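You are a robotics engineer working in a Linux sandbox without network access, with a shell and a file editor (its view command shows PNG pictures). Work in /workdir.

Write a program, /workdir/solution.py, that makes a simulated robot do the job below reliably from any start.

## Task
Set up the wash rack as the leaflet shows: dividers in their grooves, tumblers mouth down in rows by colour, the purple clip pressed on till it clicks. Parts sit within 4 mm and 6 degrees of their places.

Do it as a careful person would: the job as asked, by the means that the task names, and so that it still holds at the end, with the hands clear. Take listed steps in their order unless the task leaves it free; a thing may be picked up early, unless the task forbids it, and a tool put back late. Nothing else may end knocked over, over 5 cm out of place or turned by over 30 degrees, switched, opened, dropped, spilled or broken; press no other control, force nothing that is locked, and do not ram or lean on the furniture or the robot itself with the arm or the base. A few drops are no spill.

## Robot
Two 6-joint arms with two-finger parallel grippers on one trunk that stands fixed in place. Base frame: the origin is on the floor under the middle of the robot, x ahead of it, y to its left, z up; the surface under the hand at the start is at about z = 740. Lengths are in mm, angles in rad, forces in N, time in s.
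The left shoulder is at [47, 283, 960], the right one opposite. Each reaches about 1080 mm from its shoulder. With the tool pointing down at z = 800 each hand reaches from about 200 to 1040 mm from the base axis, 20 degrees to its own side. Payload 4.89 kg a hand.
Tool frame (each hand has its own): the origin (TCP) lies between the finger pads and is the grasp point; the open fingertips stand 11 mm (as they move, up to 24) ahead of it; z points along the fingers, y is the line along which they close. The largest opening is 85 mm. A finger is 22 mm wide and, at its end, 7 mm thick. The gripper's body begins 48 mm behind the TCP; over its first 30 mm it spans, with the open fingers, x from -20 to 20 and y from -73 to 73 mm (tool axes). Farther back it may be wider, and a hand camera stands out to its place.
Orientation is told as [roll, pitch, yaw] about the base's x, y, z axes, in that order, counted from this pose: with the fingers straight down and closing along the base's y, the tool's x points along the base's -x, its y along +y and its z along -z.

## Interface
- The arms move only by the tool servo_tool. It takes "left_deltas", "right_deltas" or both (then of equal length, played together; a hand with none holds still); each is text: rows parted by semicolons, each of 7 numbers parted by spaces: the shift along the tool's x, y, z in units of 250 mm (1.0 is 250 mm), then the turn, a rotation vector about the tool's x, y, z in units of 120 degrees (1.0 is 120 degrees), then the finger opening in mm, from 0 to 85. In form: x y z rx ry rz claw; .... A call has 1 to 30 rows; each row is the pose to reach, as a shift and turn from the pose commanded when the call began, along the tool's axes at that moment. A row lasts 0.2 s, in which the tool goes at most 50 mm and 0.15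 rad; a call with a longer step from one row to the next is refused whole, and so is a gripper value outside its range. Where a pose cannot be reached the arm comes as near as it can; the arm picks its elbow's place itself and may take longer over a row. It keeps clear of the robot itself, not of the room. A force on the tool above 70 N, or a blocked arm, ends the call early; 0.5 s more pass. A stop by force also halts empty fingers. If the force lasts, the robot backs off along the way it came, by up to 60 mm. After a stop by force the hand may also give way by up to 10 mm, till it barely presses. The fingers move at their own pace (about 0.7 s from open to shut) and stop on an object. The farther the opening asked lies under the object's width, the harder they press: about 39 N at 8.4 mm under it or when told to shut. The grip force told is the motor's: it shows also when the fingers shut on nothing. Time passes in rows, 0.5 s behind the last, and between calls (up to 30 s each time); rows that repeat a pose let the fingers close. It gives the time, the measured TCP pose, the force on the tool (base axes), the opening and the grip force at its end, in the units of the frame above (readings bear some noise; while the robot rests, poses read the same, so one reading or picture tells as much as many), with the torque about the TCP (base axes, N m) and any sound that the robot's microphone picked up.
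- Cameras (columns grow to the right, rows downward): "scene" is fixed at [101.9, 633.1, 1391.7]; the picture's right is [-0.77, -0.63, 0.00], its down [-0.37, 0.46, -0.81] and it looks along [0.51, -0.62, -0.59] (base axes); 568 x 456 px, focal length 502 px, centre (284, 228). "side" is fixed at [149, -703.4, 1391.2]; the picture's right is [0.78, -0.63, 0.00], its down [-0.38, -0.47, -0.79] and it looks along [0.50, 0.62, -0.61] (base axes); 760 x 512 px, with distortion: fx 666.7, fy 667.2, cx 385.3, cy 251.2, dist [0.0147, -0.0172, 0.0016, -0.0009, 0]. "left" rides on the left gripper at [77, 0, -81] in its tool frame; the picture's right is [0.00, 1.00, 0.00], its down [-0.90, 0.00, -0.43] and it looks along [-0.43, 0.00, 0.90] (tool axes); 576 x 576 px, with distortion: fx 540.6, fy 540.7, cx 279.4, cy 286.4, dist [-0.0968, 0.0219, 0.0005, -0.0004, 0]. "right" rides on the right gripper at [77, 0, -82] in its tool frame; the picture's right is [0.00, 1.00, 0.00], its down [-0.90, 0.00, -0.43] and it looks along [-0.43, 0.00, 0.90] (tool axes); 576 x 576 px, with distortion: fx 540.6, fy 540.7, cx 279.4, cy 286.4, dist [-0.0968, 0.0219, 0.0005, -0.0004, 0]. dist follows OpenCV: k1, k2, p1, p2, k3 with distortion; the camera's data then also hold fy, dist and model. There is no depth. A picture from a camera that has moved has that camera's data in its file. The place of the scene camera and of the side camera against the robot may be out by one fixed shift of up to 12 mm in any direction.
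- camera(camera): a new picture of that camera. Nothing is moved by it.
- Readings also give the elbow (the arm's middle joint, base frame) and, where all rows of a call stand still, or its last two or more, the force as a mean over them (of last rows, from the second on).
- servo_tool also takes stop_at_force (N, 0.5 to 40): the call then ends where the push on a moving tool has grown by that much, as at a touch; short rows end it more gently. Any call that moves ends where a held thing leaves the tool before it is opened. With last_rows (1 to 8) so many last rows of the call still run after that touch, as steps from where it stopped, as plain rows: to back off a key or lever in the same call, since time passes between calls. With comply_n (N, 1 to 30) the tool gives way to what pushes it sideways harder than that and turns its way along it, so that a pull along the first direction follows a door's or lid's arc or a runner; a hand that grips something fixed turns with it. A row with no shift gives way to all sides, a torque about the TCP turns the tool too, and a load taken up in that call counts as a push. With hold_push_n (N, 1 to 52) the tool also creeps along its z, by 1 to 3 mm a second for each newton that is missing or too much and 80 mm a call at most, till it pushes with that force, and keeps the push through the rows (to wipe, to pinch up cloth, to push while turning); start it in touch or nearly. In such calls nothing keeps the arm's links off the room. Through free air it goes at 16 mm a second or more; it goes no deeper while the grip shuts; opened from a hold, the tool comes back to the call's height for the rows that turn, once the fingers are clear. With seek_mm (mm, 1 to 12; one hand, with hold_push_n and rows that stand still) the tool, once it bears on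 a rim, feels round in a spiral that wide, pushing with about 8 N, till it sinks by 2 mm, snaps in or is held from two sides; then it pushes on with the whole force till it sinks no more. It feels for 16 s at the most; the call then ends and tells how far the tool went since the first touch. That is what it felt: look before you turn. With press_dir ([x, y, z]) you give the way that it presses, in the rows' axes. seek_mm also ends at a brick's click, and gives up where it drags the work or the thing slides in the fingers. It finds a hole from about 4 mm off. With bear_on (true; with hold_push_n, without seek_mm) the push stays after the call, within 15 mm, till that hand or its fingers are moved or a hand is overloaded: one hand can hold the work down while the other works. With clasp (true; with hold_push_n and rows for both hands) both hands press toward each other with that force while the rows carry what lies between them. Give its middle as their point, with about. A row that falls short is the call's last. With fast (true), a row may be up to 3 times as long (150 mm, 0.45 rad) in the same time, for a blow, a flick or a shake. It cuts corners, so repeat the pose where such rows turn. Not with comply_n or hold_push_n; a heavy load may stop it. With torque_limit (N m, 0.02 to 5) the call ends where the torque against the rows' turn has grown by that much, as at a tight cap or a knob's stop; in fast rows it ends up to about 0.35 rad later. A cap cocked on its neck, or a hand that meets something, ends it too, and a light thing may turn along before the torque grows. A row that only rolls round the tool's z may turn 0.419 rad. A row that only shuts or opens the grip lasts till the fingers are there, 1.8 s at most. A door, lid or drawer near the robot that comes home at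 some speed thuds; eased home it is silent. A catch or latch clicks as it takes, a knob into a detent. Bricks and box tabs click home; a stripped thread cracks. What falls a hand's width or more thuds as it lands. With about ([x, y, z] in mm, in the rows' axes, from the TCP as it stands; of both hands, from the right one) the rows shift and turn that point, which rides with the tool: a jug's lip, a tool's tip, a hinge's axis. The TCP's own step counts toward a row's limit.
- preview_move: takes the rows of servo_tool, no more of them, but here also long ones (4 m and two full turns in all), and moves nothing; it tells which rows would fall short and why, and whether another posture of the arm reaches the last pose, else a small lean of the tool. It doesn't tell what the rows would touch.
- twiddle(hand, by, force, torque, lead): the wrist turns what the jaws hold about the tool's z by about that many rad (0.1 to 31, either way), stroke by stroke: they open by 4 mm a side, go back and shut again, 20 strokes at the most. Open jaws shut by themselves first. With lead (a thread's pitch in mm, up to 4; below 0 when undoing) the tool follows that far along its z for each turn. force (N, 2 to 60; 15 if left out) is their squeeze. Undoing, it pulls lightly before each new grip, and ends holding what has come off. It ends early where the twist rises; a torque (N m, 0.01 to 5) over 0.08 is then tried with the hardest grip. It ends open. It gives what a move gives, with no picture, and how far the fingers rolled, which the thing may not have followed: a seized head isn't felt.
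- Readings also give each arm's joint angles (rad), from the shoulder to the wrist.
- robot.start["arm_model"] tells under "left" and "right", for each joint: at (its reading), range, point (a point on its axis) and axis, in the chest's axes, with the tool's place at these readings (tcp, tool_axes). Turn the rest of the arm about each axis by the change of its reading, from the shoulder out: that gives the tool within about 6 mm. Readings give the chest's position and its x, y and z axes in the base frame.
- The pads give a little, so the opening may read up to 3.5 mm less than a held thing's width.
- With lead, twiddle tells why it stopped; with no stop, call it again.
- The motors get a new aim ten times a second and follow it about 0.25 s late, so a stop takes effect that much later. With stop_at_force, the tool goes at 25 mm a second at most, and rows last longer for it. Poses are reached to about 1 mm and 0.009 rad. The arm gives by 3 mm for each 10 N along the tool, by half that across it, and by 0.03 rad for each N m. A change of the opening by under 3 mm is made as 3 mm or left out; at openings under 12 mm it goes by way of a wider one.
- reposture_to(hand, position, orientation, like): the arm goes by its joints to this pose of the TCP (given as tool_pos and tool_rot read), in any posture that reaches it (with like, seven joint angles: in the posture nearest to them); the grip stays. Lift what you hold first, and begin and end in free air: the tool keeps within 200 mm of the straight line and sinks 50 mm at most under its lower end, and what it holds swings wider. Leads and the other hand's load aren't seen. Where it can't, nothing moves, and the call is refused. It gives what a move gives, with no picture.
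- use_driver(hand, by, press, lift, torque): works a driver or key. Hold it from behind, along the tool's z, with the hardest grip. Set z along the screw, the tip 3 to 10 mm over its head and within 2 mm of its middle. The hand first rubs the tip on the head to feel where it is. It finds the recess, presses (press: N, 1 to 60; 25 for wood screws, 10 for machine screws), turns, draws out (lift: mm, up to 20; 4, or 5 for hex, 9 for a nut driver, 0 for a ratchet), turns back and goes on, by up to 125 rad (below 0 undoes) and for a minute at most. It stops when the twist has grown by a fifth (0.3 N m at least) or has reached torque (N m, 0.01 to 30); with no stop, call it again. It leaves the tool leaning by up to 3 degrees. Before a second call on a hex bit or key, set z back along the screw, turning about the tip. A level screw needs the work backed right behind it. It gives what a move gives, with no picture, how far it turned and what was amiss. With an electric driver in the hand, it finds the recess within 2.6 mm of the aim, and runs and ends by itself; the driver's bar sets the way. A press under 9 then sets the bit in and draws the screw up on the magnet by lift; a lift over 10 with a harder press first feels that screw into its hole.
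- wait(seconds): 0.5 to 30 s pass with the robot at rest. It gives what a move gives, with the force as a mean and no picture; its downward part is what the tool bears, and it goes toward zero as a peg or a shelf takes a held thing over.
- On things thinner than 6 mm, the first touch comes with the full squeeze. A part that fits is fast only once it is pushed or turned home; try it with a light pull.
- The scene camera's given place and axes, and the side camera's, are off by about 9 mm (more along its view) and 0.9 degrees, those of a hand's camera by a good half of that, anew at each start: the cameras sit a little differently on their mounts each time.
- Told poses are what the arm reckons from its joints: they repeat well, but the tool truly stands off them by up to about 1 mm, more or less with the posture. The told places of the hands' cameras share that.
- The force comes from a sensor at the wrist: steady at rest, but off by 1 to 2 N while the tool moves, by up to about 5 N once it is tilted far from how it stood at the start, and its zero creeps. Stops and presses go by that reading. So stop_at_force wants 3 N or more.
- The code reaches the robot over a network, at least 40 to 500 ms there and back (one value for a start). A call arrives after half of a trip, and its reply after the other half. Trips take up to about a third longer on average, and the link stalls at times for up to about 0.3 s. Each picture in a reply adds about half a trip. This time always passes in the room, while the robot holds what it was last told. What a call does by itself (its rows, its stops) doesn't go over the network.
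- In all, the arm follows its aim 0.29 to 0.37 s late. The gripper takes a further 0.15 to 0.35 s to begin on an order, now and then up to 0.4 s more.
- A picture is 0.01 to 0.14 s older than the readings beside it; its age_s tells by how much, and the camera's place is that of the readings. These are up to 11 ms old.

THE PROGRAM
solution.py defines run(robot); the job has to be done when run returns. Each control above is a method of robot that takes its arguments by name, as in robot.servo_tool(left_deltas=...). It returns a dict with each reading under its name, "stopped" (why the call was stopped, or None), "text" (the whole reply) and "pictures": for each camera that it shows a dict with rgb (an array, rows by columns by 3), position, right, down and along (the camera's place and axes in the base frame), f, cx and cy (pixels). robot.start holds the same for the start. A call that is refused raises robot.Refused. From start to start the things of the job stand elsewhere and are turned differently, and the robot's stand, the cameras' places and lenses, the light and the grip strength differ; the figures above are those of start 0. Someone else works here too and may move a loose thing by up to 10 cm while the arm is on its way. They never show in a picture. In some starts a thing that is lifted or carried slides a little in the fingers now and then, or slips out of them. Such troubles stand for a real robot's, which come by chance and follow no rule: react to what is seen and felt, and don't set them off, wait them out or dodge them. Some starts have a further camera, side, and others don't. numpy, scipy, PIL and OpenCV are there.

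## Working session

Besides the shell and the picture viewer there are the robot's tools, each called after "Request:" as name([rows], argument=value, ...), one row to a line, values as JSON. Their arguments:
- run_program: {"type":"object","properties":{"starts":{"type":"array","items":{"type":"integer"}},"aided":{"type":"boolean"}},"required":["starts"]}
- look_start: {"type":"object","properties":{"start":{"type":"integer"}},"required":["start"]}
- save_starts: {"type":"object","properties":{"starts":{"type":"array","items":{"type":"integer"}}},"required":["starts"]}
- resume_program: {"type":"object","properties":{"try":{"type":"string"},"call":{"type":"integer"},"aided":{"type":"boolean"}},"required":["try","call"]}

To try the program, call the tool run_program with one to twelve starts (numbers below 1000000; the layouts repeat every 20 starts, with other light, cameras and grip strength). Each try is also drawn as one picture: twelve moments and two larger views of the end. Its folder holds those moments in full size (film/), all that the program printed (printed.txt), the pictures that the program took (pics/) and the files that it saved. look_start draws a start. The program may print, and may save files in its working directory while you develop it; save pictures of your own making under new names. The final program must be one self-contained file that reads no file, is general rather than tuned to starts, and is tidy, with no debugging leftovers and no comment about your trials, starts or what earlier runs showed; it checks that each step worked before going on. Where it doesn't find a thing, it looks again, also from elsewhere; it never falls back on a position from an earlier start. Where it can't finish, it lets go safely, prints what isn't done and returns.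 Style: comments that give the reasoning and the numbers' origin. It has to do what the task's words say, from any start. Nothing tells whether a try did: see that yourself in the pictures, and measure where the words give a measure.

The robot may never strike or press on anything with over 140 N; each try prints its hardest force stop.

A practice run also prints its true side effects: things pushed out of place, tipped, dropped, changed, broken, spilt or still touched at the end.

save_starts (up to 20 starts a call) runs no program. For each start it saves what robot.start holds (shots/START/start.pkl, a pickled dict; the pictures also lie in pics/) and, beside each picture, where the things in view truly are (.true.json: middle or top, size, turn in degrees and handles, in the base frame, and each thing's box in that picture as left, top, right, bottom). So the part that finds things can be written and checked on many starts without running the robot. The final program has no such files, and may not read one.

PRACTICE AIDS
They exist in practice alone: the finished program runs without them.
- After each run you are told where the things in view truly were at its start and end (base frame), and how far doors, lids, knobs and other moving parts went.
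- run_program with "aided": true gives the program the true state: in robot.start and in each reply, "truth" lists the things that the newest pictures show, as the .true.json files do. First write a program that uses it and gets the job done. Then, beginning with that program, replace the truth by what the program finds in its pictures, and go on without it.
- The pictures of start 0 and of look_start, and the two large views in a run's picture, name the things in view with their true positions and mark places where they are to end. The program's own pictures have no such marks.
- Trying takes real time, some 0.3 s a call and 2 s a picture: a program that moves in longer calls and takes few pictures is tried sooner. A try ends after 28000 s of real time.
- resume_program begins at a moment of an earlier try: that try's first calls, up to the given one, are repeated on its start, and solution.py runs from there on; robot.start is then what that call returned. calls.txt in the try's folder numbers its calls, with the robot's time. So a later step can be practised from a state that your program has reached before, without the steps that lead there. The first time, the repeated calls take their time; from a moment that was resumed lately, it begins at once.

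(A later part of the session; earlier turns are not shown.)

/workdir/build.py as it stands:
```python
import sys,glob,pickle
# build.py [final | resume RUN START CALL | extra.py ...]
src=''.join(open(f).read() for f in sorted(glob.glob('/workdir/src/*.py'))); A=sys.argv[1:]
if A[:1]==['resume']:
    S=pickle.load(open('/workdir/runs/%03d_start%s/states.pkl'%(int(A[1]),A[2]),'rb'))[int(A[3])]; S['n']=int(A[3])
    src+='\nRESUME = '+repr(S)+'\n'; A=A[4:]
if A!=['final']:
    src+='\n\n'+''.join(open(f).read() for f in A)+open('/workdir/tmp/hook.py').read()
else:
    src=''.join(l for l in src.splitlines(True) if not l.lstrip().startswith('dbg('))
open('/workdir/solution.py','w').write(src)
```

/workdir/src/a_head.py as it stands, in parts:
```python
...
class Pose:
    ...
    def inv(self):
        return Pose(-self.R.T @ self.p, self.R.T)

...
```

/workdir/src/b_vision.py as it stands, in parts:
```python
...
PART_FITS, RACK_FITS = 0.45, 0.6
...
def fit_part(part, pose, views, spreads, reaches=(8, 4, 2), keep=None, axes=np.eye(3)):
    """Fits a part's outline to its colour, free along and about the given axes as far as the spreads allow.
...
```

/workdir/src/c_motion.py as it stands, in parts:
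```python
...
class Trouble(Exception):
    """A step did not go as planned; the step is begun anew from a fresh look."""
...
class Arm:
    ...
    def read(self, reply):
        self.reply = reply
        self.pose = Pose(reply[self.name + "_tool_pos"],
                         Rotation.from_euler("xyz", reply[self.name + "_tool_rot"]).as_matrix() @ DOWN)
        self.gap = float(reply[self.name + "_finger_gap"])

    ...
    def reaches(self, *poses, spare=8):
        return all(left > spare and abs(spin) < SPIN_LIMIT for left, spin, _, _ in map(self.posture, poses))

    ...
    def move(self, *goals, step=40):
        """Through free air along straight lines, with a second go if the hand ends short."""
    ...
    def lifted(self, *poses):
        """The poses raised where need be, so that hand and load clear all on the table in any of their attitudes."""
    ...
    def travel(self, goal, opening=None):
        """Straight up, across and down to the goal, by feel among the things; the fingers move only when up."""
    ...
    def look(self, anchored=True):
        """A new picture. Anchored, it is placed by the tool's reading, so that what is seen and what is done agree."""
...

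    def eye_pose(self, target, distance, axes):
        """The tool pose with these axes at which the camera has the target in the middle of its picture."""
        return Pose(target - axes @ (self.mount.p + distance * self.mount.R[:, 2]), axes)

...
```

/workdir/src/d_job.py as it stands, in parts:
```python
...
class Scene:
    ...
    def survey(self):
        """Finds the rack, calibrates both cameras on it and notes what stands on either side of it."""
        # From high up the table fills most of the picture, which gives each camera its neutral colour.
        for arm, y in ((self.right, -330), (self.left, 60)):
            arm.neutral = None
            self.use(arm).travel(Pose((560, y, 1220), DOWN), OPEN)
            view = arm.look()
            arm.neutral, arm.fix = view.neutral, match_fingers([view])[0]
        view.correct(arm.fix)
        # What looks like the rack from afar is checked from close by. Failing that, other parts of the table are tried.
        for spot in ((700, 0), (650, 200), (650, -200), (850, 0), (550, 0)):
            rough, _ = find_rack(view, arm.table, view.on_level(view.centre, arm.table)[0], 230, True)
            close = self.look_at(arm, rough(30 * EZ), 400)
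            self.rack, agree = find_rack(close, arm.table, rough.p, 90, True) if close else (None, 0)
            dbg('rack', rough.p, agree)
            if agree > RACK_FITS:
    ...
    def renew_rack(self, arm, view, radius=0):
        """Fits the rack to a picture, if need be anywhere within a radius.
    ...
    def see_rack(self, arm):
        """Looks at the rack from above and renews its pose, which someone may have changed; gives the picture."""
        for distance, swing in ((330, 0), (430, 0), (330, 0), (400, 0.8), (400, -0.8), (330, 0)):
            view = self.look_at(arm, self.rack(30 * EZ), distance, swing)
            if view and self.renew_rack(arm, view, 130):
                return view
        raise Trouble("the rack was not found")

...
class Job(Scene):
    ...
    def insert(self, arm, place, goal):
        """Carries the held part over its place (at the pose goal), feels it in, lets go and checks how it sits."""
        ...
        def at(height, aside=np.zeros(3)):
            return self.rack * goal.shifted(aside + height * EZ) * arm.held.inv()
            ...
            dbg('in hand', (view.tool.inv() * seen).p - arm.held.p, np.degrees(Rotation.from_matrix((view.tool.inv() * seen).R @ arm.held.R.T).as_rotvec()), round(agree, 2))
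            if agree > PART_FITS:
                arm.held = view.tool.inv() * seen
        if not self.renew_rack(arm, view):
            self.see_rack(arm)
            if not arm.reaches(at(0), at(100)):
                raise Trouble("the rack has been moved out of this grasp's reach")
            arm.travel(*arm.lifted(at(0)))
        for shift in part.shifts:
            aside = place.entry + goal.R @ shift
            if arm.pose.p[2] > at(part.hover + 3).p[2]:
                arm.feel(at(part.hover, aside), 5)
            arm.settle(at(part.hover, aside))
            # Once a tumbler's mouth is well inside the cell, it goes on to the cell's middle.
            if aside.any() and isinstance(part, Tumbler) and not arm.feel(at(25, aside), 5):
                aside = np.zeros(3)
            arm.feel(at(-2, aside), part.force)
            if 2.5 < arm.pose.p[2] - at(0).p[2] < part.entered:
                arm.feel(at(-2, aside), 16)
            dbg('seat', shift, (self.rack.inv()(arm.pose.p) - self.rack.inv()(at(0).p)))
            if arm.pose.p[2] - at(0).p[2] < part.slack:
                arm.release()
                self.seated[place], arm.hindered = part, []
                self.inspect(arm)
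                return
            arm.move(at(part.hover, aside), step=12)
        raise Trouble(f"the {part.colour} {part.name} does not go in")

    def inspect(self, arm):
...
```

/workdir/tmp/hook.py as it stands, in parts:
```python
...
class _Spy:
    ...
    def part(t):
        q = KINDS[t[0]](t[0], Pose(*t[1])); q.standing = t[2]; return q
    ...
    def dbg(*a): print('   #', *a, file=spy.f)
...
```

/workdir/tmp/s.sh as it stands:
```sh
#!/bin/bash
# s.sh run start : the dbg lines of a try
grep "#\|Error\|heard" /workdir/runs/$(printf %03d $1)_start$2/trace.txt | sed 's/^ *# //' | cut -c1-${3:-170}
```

Request:
run_program(starts=[70,71,72,73,74,75,76,77,78,79,80,81])

```text
start 70: the program ran to its end; ended at 774 s after 396 calls; force stops 0; side effects: none; picture: runs/026_start70/film.png
truly, at the start (base frame, mm): 
truly, at the end (base frame, mm): wash rack middle [791.0, 26.0, 774.0], turned 69.0 degrees; divider middle [778.0, -7.0, 771.0], turned -21.0 degrees; divider middle [823.0, 13.0, 771.0], turned 69.0 degrees; divider middle [803.0, 58.0, 771.0], turned -21.0 degrees; divider middle [758.0, 39.0, 771.0], turned 69.0 degrees; tumbler middle [750.0, 116.0, 789.0], turned -24.0 degrees; tumbler middle [700.0, -14.0, 789.0], turned -116.0 degrees; tumbler middle [725.0, 52.0, 789.0], turned 15.0 degrees; tumbler middle [815.0, 92.0, 789.0], turned -15.0 degrees; tumbler middle [792.0, 28.0, 789.0], turned -83.0 degrees; tumbler middle [765.0, -39.0, 789.0], turned -129.0 degrees; tumbler middle [855.0, 1.0, 789.0], turned -168.0 degrees; tumbler middle [880.0, 68.0, 789.0], turned -72.0 degrees; tumbler middle [831.0, -65.0, 789.0], turned -101.0 degrees; rack clip middle [889.0, -12.0, 802.0], turned -111.0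 degrees
Trouble: the orange tumbler is not where it was
Trouble: the orange tumbler slipped out of the hand
The rack is set up.

start 71: the program ran to its end; ended at 954 s after 405 calls; force stops 0; side effects: none; picture: runs/026_start71/film.png
truly, at the start (base frame, mm): 
truly, at the end (base frame, mm): wash rack middle [729.0, 67.0, 774.0], turned 102.0 degrees; divider middle [736.0, 32.0, 771.0], turned 11.0 degrees; divider middle [695.0, 60.0, 771.0], turned -79.0 degrees; divider middle [722.0, 101.0, 771.0], turned 11.0 degrees; divider middle [764.0, 74.0, 771.0], turned -79.0 degrees; tumbler middle [647.0, 122.0, 789.0], turned -32.0 degrees; tumbler middle [662.0, 53.0, 789.0], turned -83.0 degrees; tumbler middle [675.0, -15.0, 789.0], turned -60.0 degrees; tumbler middle [730.0, 68.0, 789.0], turned -40.0 degrees; tumbler middle [743.0, -1.0, 789.0], turned -99.0 degrees; tumbler middle [715.0, 136.0, 789.0], turned 4.0 degrees; tumbler middle [812.0, 13.0, 789.0], turned -60.0 degrees; tumbler middle [784.0, 150.0, 789.0], turned -66.0 degrees; tumbler middle [798.0, 81.0, 789.0], turned -75.0 degrees; rack clip middle [833.0, 88.0, 802.0], turned -79.0 degrees
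Trouble: the purple clip does not go in
The rack is set up.

start 72: the program ran to its end; ended at 752 s after 352 calls; force stops 0; side effects: none; picture: runs/026_start72/film.png
truly, at the start (base frame, mm): 
truly, at the end (base frame, mm): wash rack middle [682.0, -30.0, 774.0], turned -113.0 degrees; divider middle [695.0, 2.0, 771.0], turned -23.0 degrees; divider middle [650.0, -16.0, 771.0], turned -112.0 degrees; divider middle [668.0, -62.0, 771.0], turned -23.0 degrees; divider middle [714.0, -43.0, 771.0], turned -113.0 degrees; tumbler middle [719.0, -121.0, 789.0], turned 1.0 degrees; tumbler middle [774.0, 8.0, 789.0], turned -99.0 degrees; tumbler middle [746.0, -56.0, 789.0], turned -19.0 degrees; tumbler middle [655.0, -95.0, 789.0], turned -5.0 degrees; tumbler middle [682.0, -29.0, 789.0], turned -85.0 degrees; tumbler middle [710.0, 35.0, 789.0], turned -115.0 degrees; tumbler middle [591.0, -68.0, 789.0], turned -33.0 degrees; tumbler middle [644.0, 62.0, 789.0], turned -142.0 degrees; tumbler middle [618.0, -4.0, 789.0], turned -105.0 degrees; rack clip middle [584.0, 11.0, 802.0], turned 67.0 degrees
The rack is set up.

start 73: the program ran to its end; ended at 743 s after 380 calls; force stops 0; side effects: none; picture: runs/026_start73/film.png
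truly, at the start (base frame, mm): 
truly, at the end (base frame, mm): wash rack middle [703.0, -80.0, 774.0], turned 149.0 degrees; divider middle [733.0, -99.0, 771.0], turned 59.0 degrees; divider middle [686.0, -111.0, 771.0], turned -31.0 degrees; divider middle [673.0, -62.0, 771.0], turned 59.0 degrees; divider middle [721.0, -50.0, 771.0], turned -31.0 degrees; tumbler middle [727.0, -175.0, 789.0], turned -101.0 degrees; tumbler middle [608.0, -104.0, 789.0], turned -129.0 degrees; tumbler middle [668.0, -141.0, 789.0], turned -106.0 degrees; tumbler middle [643.0, -46.0, 789.0], turned -154.0 degrees; tumbler middle [763.0, -116.0, 789.0], turned -31.0 degrees; tumbler middle [703.0, -80.0, 789.0], turned -34.0 degrees; tumbler middle [739.0, -19.0, 789.0], turned -41.0 degrees; tumbler middle [680.0, 16.0, 789.0], turned -70.0 degrees; tumbler middle [799.0, -55.0, 789.0], turned -1.0 degrees; rack clip middle [757.0, 11.0, 802.0], turned -31.0 degrees
Trouble: the purple clip was not between the fingers
The rack is set up.

start 74: the program ran to its end; ended at 786 s after 423 calls; force stops 0; side effects: none; picture: runs/026_start74/film.png
truly, at the start (base frame, mm): 
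truly, at the end (base frame, mm): wash rack middle [674.0, 97.0, 774.0], turned -161.0 degrees; divider middle [707.0, 107.0, 771.0], turned -72.0 degrees; divider middle [663.0, 130.0, 771.0], turned 19.0 degrees; divider middle [641.0, 86.0, 771.0], turned -72.0 degrees; divider middle [685.0, 63.0, 771.0], turned 19.0 degrees; tumbler middle [696.0, 30.0, 789.0], turned -83.0 degrees; tumbler middle [631.0, 8.0, 789.0], turned -26.0 degrees; tumbler middle [763.0, 53.0, 789.0], turned -78.0 degrees; tumbler middle [609.0, 75.0, 789.0], turned -73.0 degrees; tumbler middle [742.0, 119.0, 789.0], turned -107.0 degrees; tumbler middle [674.0, 97.0, 789.0], turned -31.0 degrees; tumbler middle [718.0, 186.0, 789.0], turned 28.0 degrees; tumbler middle [652.0, 163.0, 789.0], turned 0.0 degrees; tumbler middle [586.0, 141.0, 789.0], turned -57.0 degrees; rack clip middle [640.0, 197.0, 802.0], turned -162.0 degrees
Trouble: the red tumbler slipped out of the hand
Trouble: the red tumbler slipped out of the hand
Trouble: the orange tumbler slipped out of the hand
Trouble: the orange tumbler slipped out of the hand
The rack is set up.

start 75: the program ran to its end; ended at 882 s after 463 calls; force stops 0; side effects: none; picture: runs/026_start75/film.png
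truly, at the start (base frame, mm): 
truly, at the end (base frame, mm): wash rack middle [647.0, -86.0, 774.0], turned -104.0 degrees; divider middle [656.0, -53.0, 771.0], turned -14.0 degrees; divider middle [614.0, -78.0, 771.0], turned -104.0 degrees; divider middle [639.0, -121.0, 771.0], turned -14.0 degrees; divider middle [681.0, -95.0, 771.0], turned -104.0 degrees; tumbler middle [732.0, -35.0, 789.0], turned -78.0 degrees; tumbler middle [699.0, -171.0, 789.0], turned -39.0 degrees; tumbler middle [716.0, -102.0, 789.0], turned -85.0 degrees; tumbler middle [648.0, -86.0, 789.0], turned -56.0 degrees; tumbler middle [664.0, -18.0, 789.0], turned -64.0 degrees; tumbler middle [631.0, -154.0, 789.0], turned 28.0 degrees; tumbler middle [580.0, -70.0, 789.0], turned -75.0 degrees; tumbler middle [563.0, -138.0, 789.0], turned -136.0 degrees; tumbler middle [597.0, -1.0, 789.0], turned -71.0 degrees; rack clip middle [544.0, -62.0, 802.0], turned -104.0 degrees
Trouble: the blue divider slipped out of the hand
Trouble: the yellow divider slipped out of the hand
Trouble: the green tumbler slipped out of the hand
The rack is set up.

start 76: the program ran to its end; ended at 877 s after 382 calls; force stops 0; side effects: none; picture: runs/026_start76/film.png
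truly, at the start (base frame, mm): 
truly, at the end (base frame, mm): wash rack middle [692.0, 153.0, 774.0], turned 5.0 degrees; divider middle [657.0, 150.0, 771.0], turned -85.0 degrees; divider middle [688.0, 188.0, 771.0], turned 5.0 degrees; divider middle [727.0, 155.0, 771.0], turned -85.0 degrees; divider middle [695.0, 118.0, 771.0], turned 4.0 degrees; tumbler middle [756.0, 229.0, 789.0], turned -63.0 degrees; tumbler middle [616.0, 217.0, 789.0], turned -80.0 degrees; tumbler middle [686.0, 224.0, 789.0], turned -62.0 degrees; tumbler middle [693.0, 154.0, 789.0], turned -71.0 degrees; tumbler middle [623.0, 147.0, 789.0], turned -103.0 degrees; tumbler middle [762.0, 158.0, 789.0], turned -64.0 degrees; tumbler middle [768.0, 88.0, 789.0], turned -29.0 degrees; tumbler middle [697.0, 84.0, 789.0], turned -35.0 degrees; tumbler middle [629.0, 78.0, 789.0], turned -6.0 degrees; rack clip middle [700.0, 47.0, 802.0], turned -175.0 degrees
Trouble: the red tumbler does not sit in its place
Trouble: the red tumbler does not sit in its place
Trouble: the red tumbler does not sit in its place
Trouble: the red tumbler does not sit in its place
The rack is set up.

start 77: the program ran to its end; ended at 679 s after 367 calls; force stops 0; side effects: none; picture: runs/026_start77/film.png
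truly, at the start (base frame, mm): 
truly, at the end (base frame, mm): wash rack middle [718.0, -48.0, 774.0], turned 155.0 degrees; divider middle [750.0, -63.0, 771.0], turned -115.0 degrees; divider middle [733.0, -16.0, 771.0], turned -25.0 degrees; divider middle [687.0, -34.0, 771.0], turned -115.0 degrees; divider middle [704.0, -80.0, 771.0], turned -25.0 degrees; tumbler middle [689.0, -112.0, 789.0], turned -94.0 degrees; tumbler middle [625.0, -83.0, 789.0], turned -111.0 degrees; tumbler middle [753.0, -141.0, 789.0], turned -87.0 degrees; tumbler middle [719.0, -48.0, 789.0], turned -80.0 degrees; tumbler middle [781.0, -78.0, 789.0], turned -25.0 degrees; tumbler middle [655.0, -19.0, 789.0], turned -86.0 degrees; tumbler middle [811.0, -13.0, 789.0], turned -19.0 degrees; tumbler middle [684.0, 44.0, 789.0], turned -112.0 degrees; tumbler middle [748.0, 15.0, 789.0], turned -12.0 degrees; rack clip middle [763.0, 48.0, 802.0], turned 155.0 degrees
Trouble: the orange tumbler is not where it was
The rack is set up.

start 78: the program ran to its end; ended at 727 s after 373 calls; force stops 0; side effects: none; picture: runs/026_start78/film.png
truly, at the start (base frame, mm): 
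truly, at the end (base frame, mm): wash rack middle [660.0, 9.0, 774.0], turned 89.0 degrees; divider middle [660.0, -26.0, 771.0], turned 0.0 degrees; divider middle [626.0, 9.0, 771.0], turned -91.0 degrees; divider middle [661.0, 44.0, 771.0], turned 0.0 degrees; divider middle [695.0, 9.0, 771.0], turned -91.0 degrees; tumbler middle [591.0, 10.0, 789.0], turned -81.0 degrees; tumbler middle [590.0, -61.0, 789.0], turned -73.0 degrees; tumbler middle [591.0, 80.0, 789.0], turned 10.0 degrees; tumbler middle [662.0, 9.0, 789.0], turned -78.0 degrees; tumbler middle [662.0, 79.0, 789.0], turned -39.0 degrees; tumbler middle [661.0, -61.0, 789.0], turned -77.0 degrees; tumbler middle [730.0, 7.0, 789.0], turned -75.0 degrees; tumbler middle [730.0, -62.0, 789.0], turned -73.0 degrees; tumbler middle [732.0, 79.0, 789.0], turned -51.0 degrees; rack clip middle [766.0, 8.0, 802.0], turned 89.0 degrees
The rack is set up.

start 79: the program ran to its end; ended at 715 s after 360 calls; force stops 0; side effects: none; picture: runs/026_start79/film.png
truly, at the start (base frame, mm): 
truly, at the end (base frame, mm): wash rack middle [707.0, -118.0, 774.0], turned -72.0 degrees; divider middle [696.0, -84.0, 771.0], turned 18.0 degrees; divider middle [673.0, -129.0, 771.0], turned -72.0 degrees; divider middle [717.0, -151.0, 771.0], turned 18.0 degrees; divider middle [740.0, -107.0, 771.0], turned -72.0 degrees; tumbler middle [774.0, -96.0, 789.0], turned -25.0 degrees; tumbler middle [794.0, -163.0, 789.0], turned -119.0 degrees; tumbler middle [753.0, -29.0, 789.0], turned -57.0 degrees; tumbler middle [728.0, -184.0, 789.0], turned -144.0 degrees; tumbler middle [686.0, -51.0, 789.0], turned -81.0 degrees; tumbler middle [707.0, -117.0, 789.0], turned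 -36.0 degrees; tumbler middle [661.0, -207.0, 789.0], turned -73.0 degrees; tumbler middle [641.0, -139.0, 789.0], turned -54.0 degrees; tumbler middle [619.0, -73.0, 789.0], turned -26.0 degrees; rack clip middle [606.0, -150.0, 802.0], turned 108.0 degrees
The rack is set up.

start 80: the program ran to its end; ended at 752 s after 381 calls; force stops 0; side effects: none; picture: runs/026_start80/film.png
truly, at the start (base frame, mm): 
truly, at the end (base frame, mm): wash rack middle [629.0, 20.0, 774.0], turned 39.0 degrees; divider middle [602.0, -2.0, 771.0], turned -51.0 degrees; divider middle [651.0, -8.0, 771.0], turned 39.0 degrees; divider middle [657.0, 42.0, 771.0], turned -51.0 degrees; divider middle [607.0, 47.0, 771.0], turned 39.0 degrees; tumbler middle [587.0, 75.0, 789.0], turned -78.0 degrees; tumbler middle [640.0, 118.0, 789.0], turned -62.0 degrees; tumbler middle [532.0, 31.0, 789.0], turned -10.0 degrees; tumbler middle [630.0, 19.0, 789.0], turned -114.0 degrees; tumbler middle [575.0, -24.0, 789.0], turned -75.0 degrees; tumbler middle [685.0, 63.0, 789.0], turned -34.0 degrees; tumbler middle [619.0, -79.0, 789.0], turned -123.0 degrees; tumbler middle [728.0, 10.0, 789.0], turned -69.0 degrees; tumbler middle [672.0, -35.0, 789.0], turned -102.0 degrees; rack clip middle [696.0, -63.0, 802.0], turned -141.0 degrees
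Trouble: the yellow divider slipped out of the hand
Trouble: the orange tumbler slipped out of the hand
The rack is set up.

start 81: the program ran to its end; ended at 775 s after 355 calls; force stops 0; side effects: none; picture: runs/026_start81/film.png
truly, at the start (base frame, mm): 
truly, at the end (base frame, mm): wash rack middle [712.0, 11.0, 774.0], turned -28.0 degrees; divider middle [681.0, 27.0, 771.0], turned 62.0 degrees; divider middle [696.0, -21.0, 771.0], turned -28.0 degrees; divider middle [743.0, -5.0, 771.0], turned 62.0 degrees; divider middle [729.0, 42.0, 771.0], turned -28.0 degrees; tumbler middle [744.0, 73.0, 789.0], turned -22.0 degrees; tumbler middle [808.0, 41.0, 789.0], turned -78.0 degrees; tumbler middle [682.0, 107.0, 789.0], turned 23.0 degrees; tumbler middle [713.0, 11.0, 789.0], turned -93.0 degrees; tumbler middle [650.0, 45.0, 789.0], turned -36.0 degrees; tumbler middle [774.0, -21.0, 789.0], turned -146.0 degrees; tumbler middle [679.0, -50.0, 789.0], turned -14.0 degrees; tumbler middle [742.0, -84.0, 789.0], turned -58.0 degrees; tumbler middle [618.0, -18.0, 789.0], turned -27.0 degrees; rack clip middle [663.0, -83.0, 802.0], turned 152.0 degrees
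The rack is set up.
```

```bash
cd /workdir && bash tmp/s.sh 26 76 170 | sed -n '/plan red/,/plan green/p' | head -90
```

```text
plan red 1.66 right [ 0.  0. -1.] [ 0.  0. -1.] [ 0.    0.   81.13] 72
aim [-0.85 -0.03  0.8 ] 1.0
in hand [ 0.42  0.21 -0.98] [-0.26  0.27  0.01] 0.86
rack 0 [ 0.12 -0.24  0.  ] -85.28 0.79
seat (0, 0, 0) [0.17 0.42 0.88]
rack 130 [0.65 0.6  0.  ] -85.39 0.8
placed red [-0.15 -0.25  0.04] 0.97
stock [('red', [582.0, -298.0], 1.0), ('red', [585.0, -184.0], 1.0), ('green', [558.0, -43.0], 1.0), ('green', [775.0, -198.0], 0.99), ('orange', [788.0, -284.0], 0.98), 
plan red 1.7 right [ 0.17  0.   -0.98] [ 0.14  0.1  -0.98] [-1.76  0.   82.72] 72
aim [-0.32  0.18  1.11] 0.99
in hand [ 0.56  0.08 -1.04] [-0.12  0.54  0.02] 0.87
rack 0 [-0.16 -0.16  0.  ] -85.39 0.8
seat (0, 0, 0) [-0.99 -0.01  1.74]
rack 130 [ 0.15 -0.12  0.  ] -85.34 0.82
placed red [-1.78  0.81  0.05] 0.76
  earlier red [-0.17 -0.04  0.03] 0.97
stock [('red', [585.0, -185.0], 1.0), ('green', [557.0, -43.0], 1.0), ('green', [702.0, -33.0], 0.99), ('green', [775.0, -199.0], 0.95), ('orange', [788.0, -285.0], 1.0),
plan red 2.23 right [ 0.33  0.09 -0.94] [ 0.28  0.19 -0.94] [-3.35 -0.9  83.62] 72
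aim [-0.34  0.64  1.17] 0.99
in hand [ 0.2   0.44 -1.15] [-0.27  1.28  0.12] 0.89
rack 0 [-0.52  0.13  0.  ] -85.37 0.78
seat (0, 0, 0) [-0.24  0.21  1.74]
rack 130 [ 0.49 -0.12  0.  ] -85.38 0.78
placed red [-1.08  0.82 -0.  ] 0.86
  earlier red [-2.82  1.6   0.05] 0.76
TROUBLE the red tumbler does not sit in its place
hunt red [686.28 222.36 738.76] [array([697., 240., 769.])]
locate (array([686.37, 223.99, 788.1 ]), array([ 0.01, -0.  ,  1.  ]), array([-0.63,  0.78,  0.01])) 0.625
stock [('green', [701.0, -33.0], 1.0), ('green', [774.0, -199.0], 1.0), ('green', [558.0, -43.0], 0.99), ('orange', [803.0, -73.0], 0.98)] 2
plan green 1.68 right [ 0.  0. -1.] [ 0.  0. -1.] [ 0.    0.   81.13] 72
```

```bash
cd /workdir && bash tmp/s.sh 26 71 170 | sed -n '/plan purple/,/plan red/p' | head -60; echo; bash tmp/s.sh 26 73 170 | sed -n '/plan purple/,/plan red/p' | head -40; cat tmp/f.py
```

```text
plan purple 0.64 left [-0. -0. -1.] [ 0.  0. -1.] [ 0.    0.   18.07] 35
aim [-0.03 -0.1   0.  ] 0.95
in hand [ 0.14  0.01 -0.53] [0.17 0.34 0.01] 0.98
rack 0 [-0.09 -0.88  0.  ] 11.86 0.57
rack 130 [-0.47 -0.64  0.  ] 11.77 0.81
seat (0, 0, 0) [0.13 0.09 4.84]
seat (1.2, 0, 0) [ 0.78 -0.25 21.14]
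seat (-1.2, 0, 0) [-0.83 -0.12  4.74]
seat (0, 2, 0) [-0.2   2.4  20.24]
seat (0, -2, 0) [-0.04 -1.72  4.84]
seat (2.5, 0, 0) [ 2.31 -0.26 22.04]
seat (-2.5, 0, 0) [-2.6  -0.26 21.64]
TROUBLE the purple clip does not go in
hunt purple [631.8  248.9  739.16] [array([630., 250., 769.])]
locate (array([631.97, 249.31, 758.35]), array([ 0.01, -0.  ,  1.  ]), array([-0.02, -1.  ,  0.01])) 0.9483037156704361
stock [] 9
plan purple 0.64 left [-0.  0. -1.] [ 0.  0. -1.] [ 0.    0.   18.07] 35
aim [ 0.05  0.01 -0.31] 0.99
in hand [0.29 0.05 4.95] [-0.25  0.05 -0.05] 0.91
rack 0 [ 0.08 -0.13  0.  ] 11.56 0.63
seat (0, 0, 0) [-0.21 -0.38 -2.17]
rack 130 [0.08 0.05 0.  ] 11.41 0.76
placed purple [ 0.63 -0.64  1.22] 0.94
touch True [0.22 0.07 1.54]
233 539.4 servo l [833.1, 88.3, 843.5] [0.007, 0.0, -1.372] F [-8.1, 2.5, 36.0] gap 0.0 17.6 {'hold_push_n': 36, 'press_dir': [-0.0019999986666669337, -0.0, 0.99999800000
pressed [0.32 0.27 0.14]
rack 130 [-0.2   0.05  0.  ] 11.42 0.79
placed purple [ 0.24 -0.12  0.87] 0.92
stock [('red', [630.0, -348.0], 1.0), ('red', [615.0, -237.0], 0.99), ('red', [708.0, -232.0], 0.91), ('green', [639.0, -146.0], 1.0), ('green', [768.0, -150.0], 0.98), (
plan red 1.63 right [ 0.  0. -1.] [ 0.  0. -1.] [ 0.    0.   81.13] 72

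plan purple 0.54 left [-0. -0. -1.] [ 0.  0. -1.] [ 0.    0.   18.07] 35
aim [-0.03 -0.15 -0.07] 0.98
in hand [ 0.05  0.17 -0.43] [-0.1   0.55  0.1 ] 0.97
rack 0 [-0.14  0.14  0.  ] 58.81 0.57
rack 130 [-0.18  0.16  0.  ] 58.89 0.9
seat (0, 0, 0) [-0.41 -0.16 -1.99]
rack 130 [ 0.17 -0.31  0.  ] 58.88 0.93
placed purple [-0.49 -0.1   2.56] 1.0
touch True [-0.39  0.23  1.71]
199 393.7 servo l [756.9, 11.0, 843.6] [0.004, -0.007, -0.541] F [-7.8, 4.3, 35.7] gap 0.0 25.2 {'hold_push_n': 36, 'press_dir': [0.004999979166692708, -0.001999973666735
pressed [-0.49  0.43  0.11]
rack 130 [-0.14  0.23  0.  ] 58.87 0.95
placed purple [-0.66  0.59  1.74] 0.99
stock [('red', [562.0, -393.0], 1.0), ('red', [613.0, -476.0], 1.0), ('red', [671.0, -385.0], 1.0), ('green', [582.0, -286.0], 1.0), ('green', [715.0, -289.0], 1.0), ('gr
plan red 1.68 right [ 0.  0. -1.] [ 0.  0. -1.] [ 0.    0.   81.13] 72
from lib import *
# f.py start run idx[:zoom] ... : pictures with the fitted outlines
s,n=int(sys.argv[1]),int(sys.argv[2]); R=Run(s,n); F=pickle.load(open(rundir(s,n)+'/fits.pkl','rb'))
ims=[]; A=sys.argv[3:]
cols=3 if len(A) in (3,5,6,9) else min(4,len(A)); sz=640 if cols<=2 else 480 if cols==3 else 400
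for a in A:
    i,z=(a.split(':')+['1'])[:2]; i=int(i); z=int(z); v=R.view(i); im=bgr(v,z); c=v.size/2
    fs=[f for f in F if f[0]-f[1]<i<=f[0]]
    if fs and fs[-1][1]>1: fs=[max([f for f in fs if f[1]>1],key=lambda f:f[5])]
    for f in fs:
        P=KINDS[f[2]](f[2],Pose(*f[4])); uv=v.project(P.pose(outline(P.solid,P.pose,v,P.spacing*2/z)[0])); dots(im,uv,z,(255,255,255)); c=uv.mean(0)
    o=(c*z-288).clip(0,576*z-576).astype(int); im=cv2.resize(im[o[1]:o[1]+576,o[0]:o[0]+576],(sz,sz),interpolation=cv2.INTER_AREA)
    cv2.putText(im,f'{i} '+' '.join(f'{f[5]:.2f}' for f in fs[:6]),(5,22),0,.6,(0,0,255),2); ims.append(im)
mont(ims,cols)
```

```bash
cd /workdir && bash tmp/s.sh 26 76 150 | sed -n '/plan green/,$p' | grep -v "^stock\|^hunt" | head -120
```

```text
plan green 1.68 right [ 0.  0. -1.] [ 0.  0. -1.] [ 0.    0.   81.13] 72
aim [-0.09  0.09  0.65] 0.99
in hand [ 0.66 -0.31 -1.56] [ 0.33 -0.26 -0.  ] 0.78
rack 0 [ 0.03 -0.28  0.  ] -85.28 0.88
seat (0, 0, 0) [0.18 0.43 1.61]
rack 130 [-0.14  0.48  0.  ] -85.39 0.76
placed green [0.25 0.73 0.07] 0.84
  earlier red [-2.23  1.12  0.06] 0.69
  earlier red [-1.15  0.73 -0.01] 0.92
  earlier red [-0.13 -0.15  0.03] 0.97
plan green 1.55 right [ 0.15  0.09 -0.98] [ 0.11  0.13 -0.98] [-1.52 -0.88 82.72] 72
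aim [-0.05  0.05  0.9 ] 0.98
in hand [ 0.13 -0.44 -1.56] [ 0.31 -0.03 -0.03] 0.84
rack 0 [-0.01 -0.11  0.  ] -85.37 0.57
rack 130 [ 0.1  -0.04  0.  ] -85.41 0.92
seat (0, 0, 0) [-0.41  0.25  1.91]
rack 130 [-0.23  0.15  0.  ] -85.4 0.79
placed green [-0.74  1.42  0.06] 0.84
  earlier green [0.23 0.74 0.05] 0.86
  earlier red [-2.62  1.53  0.04] 0.71
TROUBLE the red tumbler does not sit in its place
locate (array([686.52, 224.27, 788.11]), array([-0.02, -0.01,  1.  ]), array([-0.77, -0.64, -0.02])) 0.6373056994818653
plan green 1.88 right [ 0.15 -0.09 -0.98] [ 0.17  0.01 -0.98] [-1.52  0.88 82.72] 72
aim [-0.53  0.38  0.69] 0.98
in hand [ 0.47  0.12 -1.34] [0.01 0.67 0.01] 0.79
rack 0 [ 0.37 -0.05  0.  ] -85.33 0.73
seat (0, 0, 0) [-0.08  0.73  1.55]
rack 130 [-0.13 -0.12  0.  ] -85.41 0.79
placed green [0.26 0.72 0.03] 0.92
  earlier red [-2.86  1.51  0.03] 0.66
TROUBLE the red tumbler does not sit in its place
locate (array([686.12, 223.83, 788.5 ]), array([-0.  , -0.01,  1.  ]), array([-0.74, -0.67, -0.  ])) 0.6062176165803109
plan orange 1.77 right [ 0.  0. -1.] [ 0.  0. -1.] [ 0.    0.   81.13] 72
aim [-0.63  0.42  0.41] 0.99
in hand [ 0.24 -0.01 -1.75] [-0.11  0.03 -0.01] 0.82
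rack 0 [-0.1   0.05  0.  ] -85.34 0.7
seat (0, 0, 0) [-0.23  0.91  1.25]
rack 130 [-0.05 -0.16  0.  ] -85.41 0.75
placed orange [-0.53  1.61  0.1 ] 0.9
  earlier red [-1.85  0.69  0.03] 0.61
  earlier green [0.25 0.91 0.02] 0.95
  earlier green [-0.73  1.4   0.06] 0.82
  earlier green [0.24 0.72 0.05] 0.81
  earlier red [-1.09  0.83 -0.  ] 0.86
  earlier red [-0.11 -0.07  0.04] 0.89
plan orange 1.83 right [ 0.  0. -1.] [ 0.  0. -1.] [ 0.    0.   81.13] 72
aim [-0.51  0.14  0.53] 0.96
in hand [ 0.5  -0.07 -1.57] [ 0.08 -0.21  0.  ] 0.89
rack 0 [0.   0.07 0.  ] -85.39 0.77
seat (0, 0, 0) [-0.4  -0.42  1.71]
rack 130 [ 0.21 -0.1   0.  ] -85.46 0.81
placed orange [-0.78 -0.11  0.07] 0.89
  earlier orange [-0.62  1.67  0.1 ] 0.92
  earlier red [-2.57  1.56  0.02] 0.71
TROUBLE the red tumbler does not sit in its place
locate (array([686.08, 224.06, 788.15]), array([-0.01, -0.01,  1.  ]), array([-0.44, -0.9 , -0.01])) 0.6030927835051546
plan orange 2.45 right [ 0.17  0.   -0.98] [ 0.07  0.16 -0.98] [-1.76  0.   82.72] 72
aim [0.1  0.06 0.65] 1.0
in hand [ 0.34 -0.23 -1.56] [ 0.23  0.46 -0.04] 0.71
rack 0 [-0.33  0.09  0.  ] -85.44 0.62
seat (0, 0, 0) [0.34 0.08 1.54]
rack 130 [ 0.18 -0.12  0.  ] -85.44 0.91
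placed orange [0.44 1.02 0.04] 1.0
  earlier red [-1.69  0.73  0.03] 0.74
  earlier orange [-0.74 -0.02  0.08] 0.97
  earlier orange [-0.55  1.73  0.1 ] 0.95
  earlier green [0.18 0.88 0.02] 0.95
  earlier green [-0.84  1.4   0.06] 0.82
  earlier green [0.25 0.81 0.06] 0.84
  earlier red [-1.1  0.8 -0. ] 0.81
  earlier red [-0.06 -0.11  0.04] 0.89
peak ['VmHWM:\t  246484 kB\n']
```

```bash
cd /workdir && grep -n "plan purple" runs/026_start71/trace.txt; awk '/plan purple/{c++} c==1' runs/026_start71/trace.txt | cut -c1-190 | head -40; echo; grep -n -B8 -A12 "TROUBLE" runs/026_start73/trace.txt | cut -c1-190
```

```text
206:   # plan purple 0.64 left [-0. -0. -1.] [ 0.  0. -1.] [ 0.    0.   18.07] 35
284:   # plan purple 0.64 left [-0.  0. -1.] [ 0.  0. -1.] [ 0.    0.   18.07] 35
   # plan purple 0.64 left [-0. -0. -1.] [ 0.  0. -1.] [ 0.    0.   18.07] 35
152 363.9 servo l [632.5, 248.0, 869.4] [-0.003, -0.002, -0.002] F [-0.5, -0.6, 0.4] gap 35.2 0.1  
153 366.7 servo l [632.0, 249.6, 836.0] [-0.003, -0.002, -0.002] F [-0.4, 0.0, 1.0] gap 35.2 0.2 {'stop_at_force': 6} 
154 368.3 servo l [632.0, 249.6, 836.1] [-0.003, -0.002, -0.002] F [-0.4, -0.5, 1.0] gap 35.2 0.1  
155 PIC 40 left
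   # aim [-0.03 -0.1   0.  ] 0.95
156 370.7 servo l [631.6, 249.7, 815.6] [0.005, 0.002, -0.002] F [-0.2, -0.3, 0.6] gap 35.2 0.0  
157 373.7 servo l [631.8, 249.5, 775.6] [0.005, 0.002, -0.002] F [0.1, -0.5, 0.7] gap 35.2 0.0 {'stop_at_force': 5} 
158 376.2 servo l [631.8, 249.6, 775.7] [-0.003, -0.002, -0.002] F [-0.2, -0.6, 0.5] gap 13.6 28.1  
159 379.6 servo l [631.8, 248.9, 881.6] [0.003, 0.007, -0.002] F [-0.2, -0.6, 0.4] gap 13.6 27.8  
160 383.2 servo l [833.5, 89.9, 882.0] [0.002, -0.005, -1.363] F [0.2, -0.3, -0.4] gap 13.6 27.8  
161 PIC 41 left
   # in hand [ 0.14  0.01 -0.53] [0.17 0.34 0.01] 0.98
   # rack 0 [-0.09 -0.88  0.  ] 11.86 0.57
162 387.2 servo l [668.9, 86.6, 986.5] [-0.003, -0.005, -0.305] F [0.0, -0.1, 0.1] gap 13.6 27.5  
163 PIC 42 left
   # rack 130 [-0.47 -0.64  0.  ] 11.77 0.81
164 391.2 servo l [831.9, 89.4, 880.2] [0.0, -0.003, -1.367] F [-0.3, -0.5, 0.0] gap 13.6 28.0  
165 393.8 servo l [833.3, 88.6, 850.6] [0.009, -0.01, -1.365] F [-0.4, -0.6, 0.5] gap 13.6 27.8 {'stop_at_force': 5} 
166 395.3 servo l [832.3, 88.6, 850.5] [0.0, -0.01, -1.365] F [0.0, -0.4, 0.2] gap 13.6 28.3  
167 398.0 servo l [832.6, 88.6, 829.4] [0.0, -0.001, -1.365] F [-0.4, -0.3, 3.0] gap 13.6 27.9 {'stop_at_force': 8} ["stopped in row 7 (left hand): the force on the tool changed by as much a
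168 399.7 servo l [832.5, 88.9, 828.4] [0.002, -0.009, -1.365] F [-2.8, 0.2, 15.2] gap 13.6 27.8 {'stop_at_force': 16} 
   # seat (0, 0, 0) [0.13 0.09 4.84]
169 401.7 servo l [831.4, 88.7, 842.6] [0.003, -0.009, -1.365] F [-0.1, -0.7, 0.1] gap 13.6 27.9  
170 403.2 servo l [832.5, 89.2, 850.7] [0.003, -0.009, -1.365] F [0.0, -0.1, -0.3] gap 13.6 27.8  
171 404.8 servo l [833.5, 89.3, 850.6] [0.003, -0.009, -1.365] F [-0.3, 0.1, 0.0] gap 13.6 27.3  
172 406.8 servo l [833.2, 88.7, 844.7] [0.003, -0.009, -1.365] F [-1.1, -0.1, 0.5] gap 13.6 27.6 {'stop_at_force': 8} ["stopped in row 4 (left hand): the force on the tool changed by as much
   # seat (1.2, 0, 0) [ 0.78 -0.25 21.14]
173 408.5 servo l [834.5, 89.3, 851.2] [0.003, -0.009, -1.365] F [-0.4, -0.3, -0.2] gap 13.6 27.4  
174 410.1 servo l [831.3, 88.5, 850.2] [0.003, -0.009, -1.365] F [0.0, -0.5, 0.2] gap 13.6 27.7  
175 412.8 servo l [831.1, 88.4, 829.2] [0.003, -0.007, -1.365] F [0.3, -0.6, 2.5] gap 13.6 27.8 {'stop_at_force': 8} ["stopped in row 7 (left hand): the force on the tool changed by as much 
176 414.6 servo l [831.6, 88.5, 828.3] [0.007, -0.007, -1.365] F [-2.8, 0.2, 15.2] gap 13.6 27.3 {'stop_at_force': 16} 
   # seat (-1.2, 0, 0) [-0.83 -0.12  4.74]
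177 416.6 servo l [830.6, 89.0, 843.1] [0.003, -0.009, -1.365] F [-0.2, -0.3, 0.0] gap 13.6 28.2  
178 418.3 servo l [830.9, 88.0, 851.2] [0.003, -0.009, -1.365] F [-0.2, -0.3, 0.2] gap 13.6 27.8  
179 419.9 servo l [832.2, 91.1, 850.1] [0.003, -0.009, -1.365] F [0.0, -0.2, 0.4] gap 13.6 27.4  
180 421.9 servo l [831.7, 91.1, 843.8] [-0.002, -0.005, -1.361] F [-2.1, -1.9, 0.4] gap 13.6 27.7 {'stop_at_force': 8} ["stopped in row 5 (left hand): the force on the tool changed by as muc
   # seat (0, 2, 0) [-0.2   2.4  20.24]
181 423.4 servo l [833.0, 90.4, 851.2] [0.007, -0.005, -1.37] F [-0.1, -0.4, -0.2] gap 13.6 27.3  
182 425.1 servo l [832.7, 87.2, 850.8] [0.007, -0.005, -1.37] F [0.0, 0.1, -0.2] gap 13.6 27.7  

176-   # aim [ 0.01 -0.58 -0.01] 0.87
177-127 235.3 servo l [539.7, 145.1, 807.2] [-0.009, -0.389, -2.941] F [0.0, 0.7, 1.0] gap 60.0 0.2  
178-128 236.4 servo l [540.4, 144.2, 806.5] [0.004, -0.396, -2.941] F [0.4, 1.0, 0.6] gap 60.0 0.1  
179-129 237.6 servo l [540.3, 144.2, 806.6] [0.0, -0.387, -2.95] F [1.1, 0.7, 0.4] gap 60.0 0.0  
180-130 240.4 servo l [540.1, 144.6, 766.7] [0.002, -0.398, -2.949] F [0.6, 0.8, 1.0] gap 60.0 0.1 {'stop_at_force': 5} 
181-131 242.6 servo l [540.0, 144.6, 766.7] [0.002, -0.398, -2.949] F [0.4, 1.0, 0.8] gap 0.0 27.3  
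182-132 244.8 servo l [540.0, 144.6, 766.8] [0.002, -0.398, -2.949] F [0.4, 0.7, 0.9] gap 60.0 0.0  
183-133 246.7 servo l [540.2, 144.8, 825.9] [0.0, -0.389, -2.939] F [0.6, 0.6, 0.0] gap 60.0 0.0  
184:   # TROUBLE the purple clip was not between the fingers
185-   = STATE 133
186-134 248.3 servo l [540.1, 144.6, 872.6] [0.0, -0.389, -2.941] F [0.6, 0.8, 0.1] gap 60.0 0.0  
187-135 253.9 servo l [417.0, 173.7, 1064.4] [0.0, 0.003, -0.285] F [-0.1, -0.1, -0.3] gap 85.2 0.1  
188-136 PIC 35 left
189-   # hunt purple [528.59 142.14 739.29] [array([541.,  81., 769.])]
190-137 257.3 servo l [538.5, 110.0, 870.5] [0.0, -0.196, -1.48] F [0.2, 0.0, -0.3] gap 85.2 0.0  
191-138 PIC 36 left
192-139 260.7 servo l [514.6, 91.4, 871.9] [-0.002, -0.201, -0.388] F [0.8, 0.1, -0.5] gap 85.2 0.1  
193-140 PIC 37 left
194-141 264.2 servo l [520.3, 62.4, 870.9] [0.0, -0.201, 0.712] F [-0.8, 0.0, 0.1] gap 85.2 0.1  
195-142 PIC 38 left
196-   # locate (array([553.65,  74.34, 746.56]), array([-1.,  0., -0.]), array([-0., -0., -1.])) 0.9527410207939508
```

```bash
cd /workdir/tmp && grep -n "PIC\|earlier red \[-2\|TROUBLE" ../runs/026_start76/trace.txt | grep -B1 "earlier red \[-2" | head; python f.py 76 26 $(grep "PIC\|earlier red \[-2" ../runs/026_start76/trace.txt | grep -B1 "earlier red \[-2" | grep PIC | head -2 | awk '{print $3}' | tr '\n' ' ')
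```

```text
323:230 PIC 56 right
326:   #   earlier red [-2.82  1.6   0.05] 0.76
--
363:256 PIC 64 right
366:   #   earlier red [-2.23  1.12  0.06] 0.69
--
399:279 PIC 69 right
403:   #   earlier red [-2.62  1.53  0.04] 0.71
--
440:305 PIC 77 right
```

View /workdir/tmp/a.png

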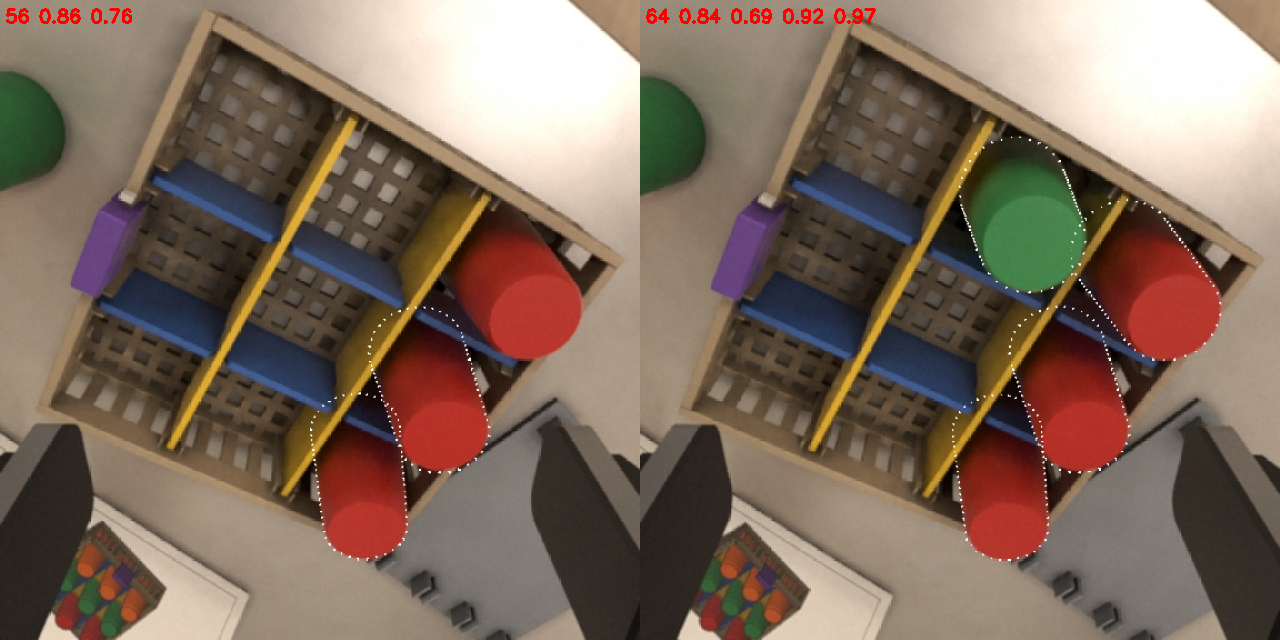

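```bash
cd /workdir && cat > tmp/e2.py <<'EOF'
import sys; sys.path.insert(0,'/workdir/tmp'); from ed import *
s=open(J).read()
a=s.index('''        view = arm.look()
        # The part may have slid between the pads.''')
b=s.index('''        for shift in part.shifts:''')
s=s[:a]+'''        if not self.renew_rack(arm, arm.see_held()):
            self.see_rack(arm)
            if not arm.reaches(at(0), at(100)):
                raise Trouble("the rack has been moved out of this grasp's reach")
            arm.travel(*arm.lifted(at(0)))
            arm.see_held()
'''+s[b:]
open(J,'w').write(s)
sub(J,'''            arm.move(at(part.hover, aside), step=12)
        raise''','''            arm.move(at(part.hover, aside), step=12)
            arm.see_held()
        raise''')
sub(M,'''    def eye_pose(self''','''    def see_held(self):
        """Looks whether the held part has slid or turned between the pads; gives the picture.

        A divider, edge-on to the camera, does not show that: it is felt in.
        """
        view = self.look()
        if not isinstance(self.part, Divider):
            in_pads = [6, 0.5, 6, 10, 150, 10]
            seen, agree = fit_part(self.part, view.tool * self.held, [view], in_pads, axes=view.tool.R)
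            dbg('in hand', (view.tool.inv() * seen).p - self.held.p, np.degrees(Rotation.from_matrix((view.tool.inv() * seen).R @ self.held.R.T).as_rotvec()), round(agree, 2))
            if agree > PART_FITS:
                self.held = view.tool.inv() * seen
        return view

    def eye_pose(self''')
EOF
python tmp/e2.py && sed -n '/def insert/,/def inspect/p' src/d_job.py && python build.py
```

```text
    def insert(self, arm, place, goal):
        """Carries the held part over its place (at the pose goal), feels it in, lets go and checks how it sits."""
        part, goal = arm.part, self.rack.inv() * goal

        def at(height, aside=np.zeros(3)):
            return self.rack * goal.shifted(aside + height * EZ) * arm.held.inv()
        arm.travel(*arm.lifted(at(0)))
        if not self.renew_rack(arm, arm.see_held()):
            self.see_rack(arm)
            if not arm.reaches(at(0), at(100)):
                raise Trouble("the rack has been moved out of this grasp's reach")
            arm.travel(*arm.lifted(at(0)))
            arm.see_held()
        for shift in part.shifts:
            aside = place.entry + goal.R @ shift
            if arm.pose.p[2] > at(part.hover + 3).p[2]:
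                arm.feel(at(part.hover, aside), 5)
            arm.settle(at(part.hover, aside))
            # Once a tumbler's mouth is well inside the cell, it goes on to the cell's middle.
            if aside.any() and isinstance(part, Tumbler) and not arm.feel(at(25, aside), 5):
                aside = np.zeros(3)
            arm.feel(at(-2, aside), part.force)
            if 2.5 < arm.pose.p[2] - at(0).p[2] < part.entered:
                arm.feel(at(-2, aside), 16)
            dbg('seat', shift, (self.rack.inv()(arm.pose.p) - self.rack.inv()(at(0).p)))
            if arm.pose.p[2] - at(0).p[2] < part.slack:
                arm.release()
                self.seated[place], arm.hindered = part, []
                self.inspect(arm)
                return
            arm.move(at(part.hover, aside), step=12)
            arm.see_held()
        raise Trouble(f"the {part.colour} {part.name} does not go in")

    def inspect(self, arm):
```

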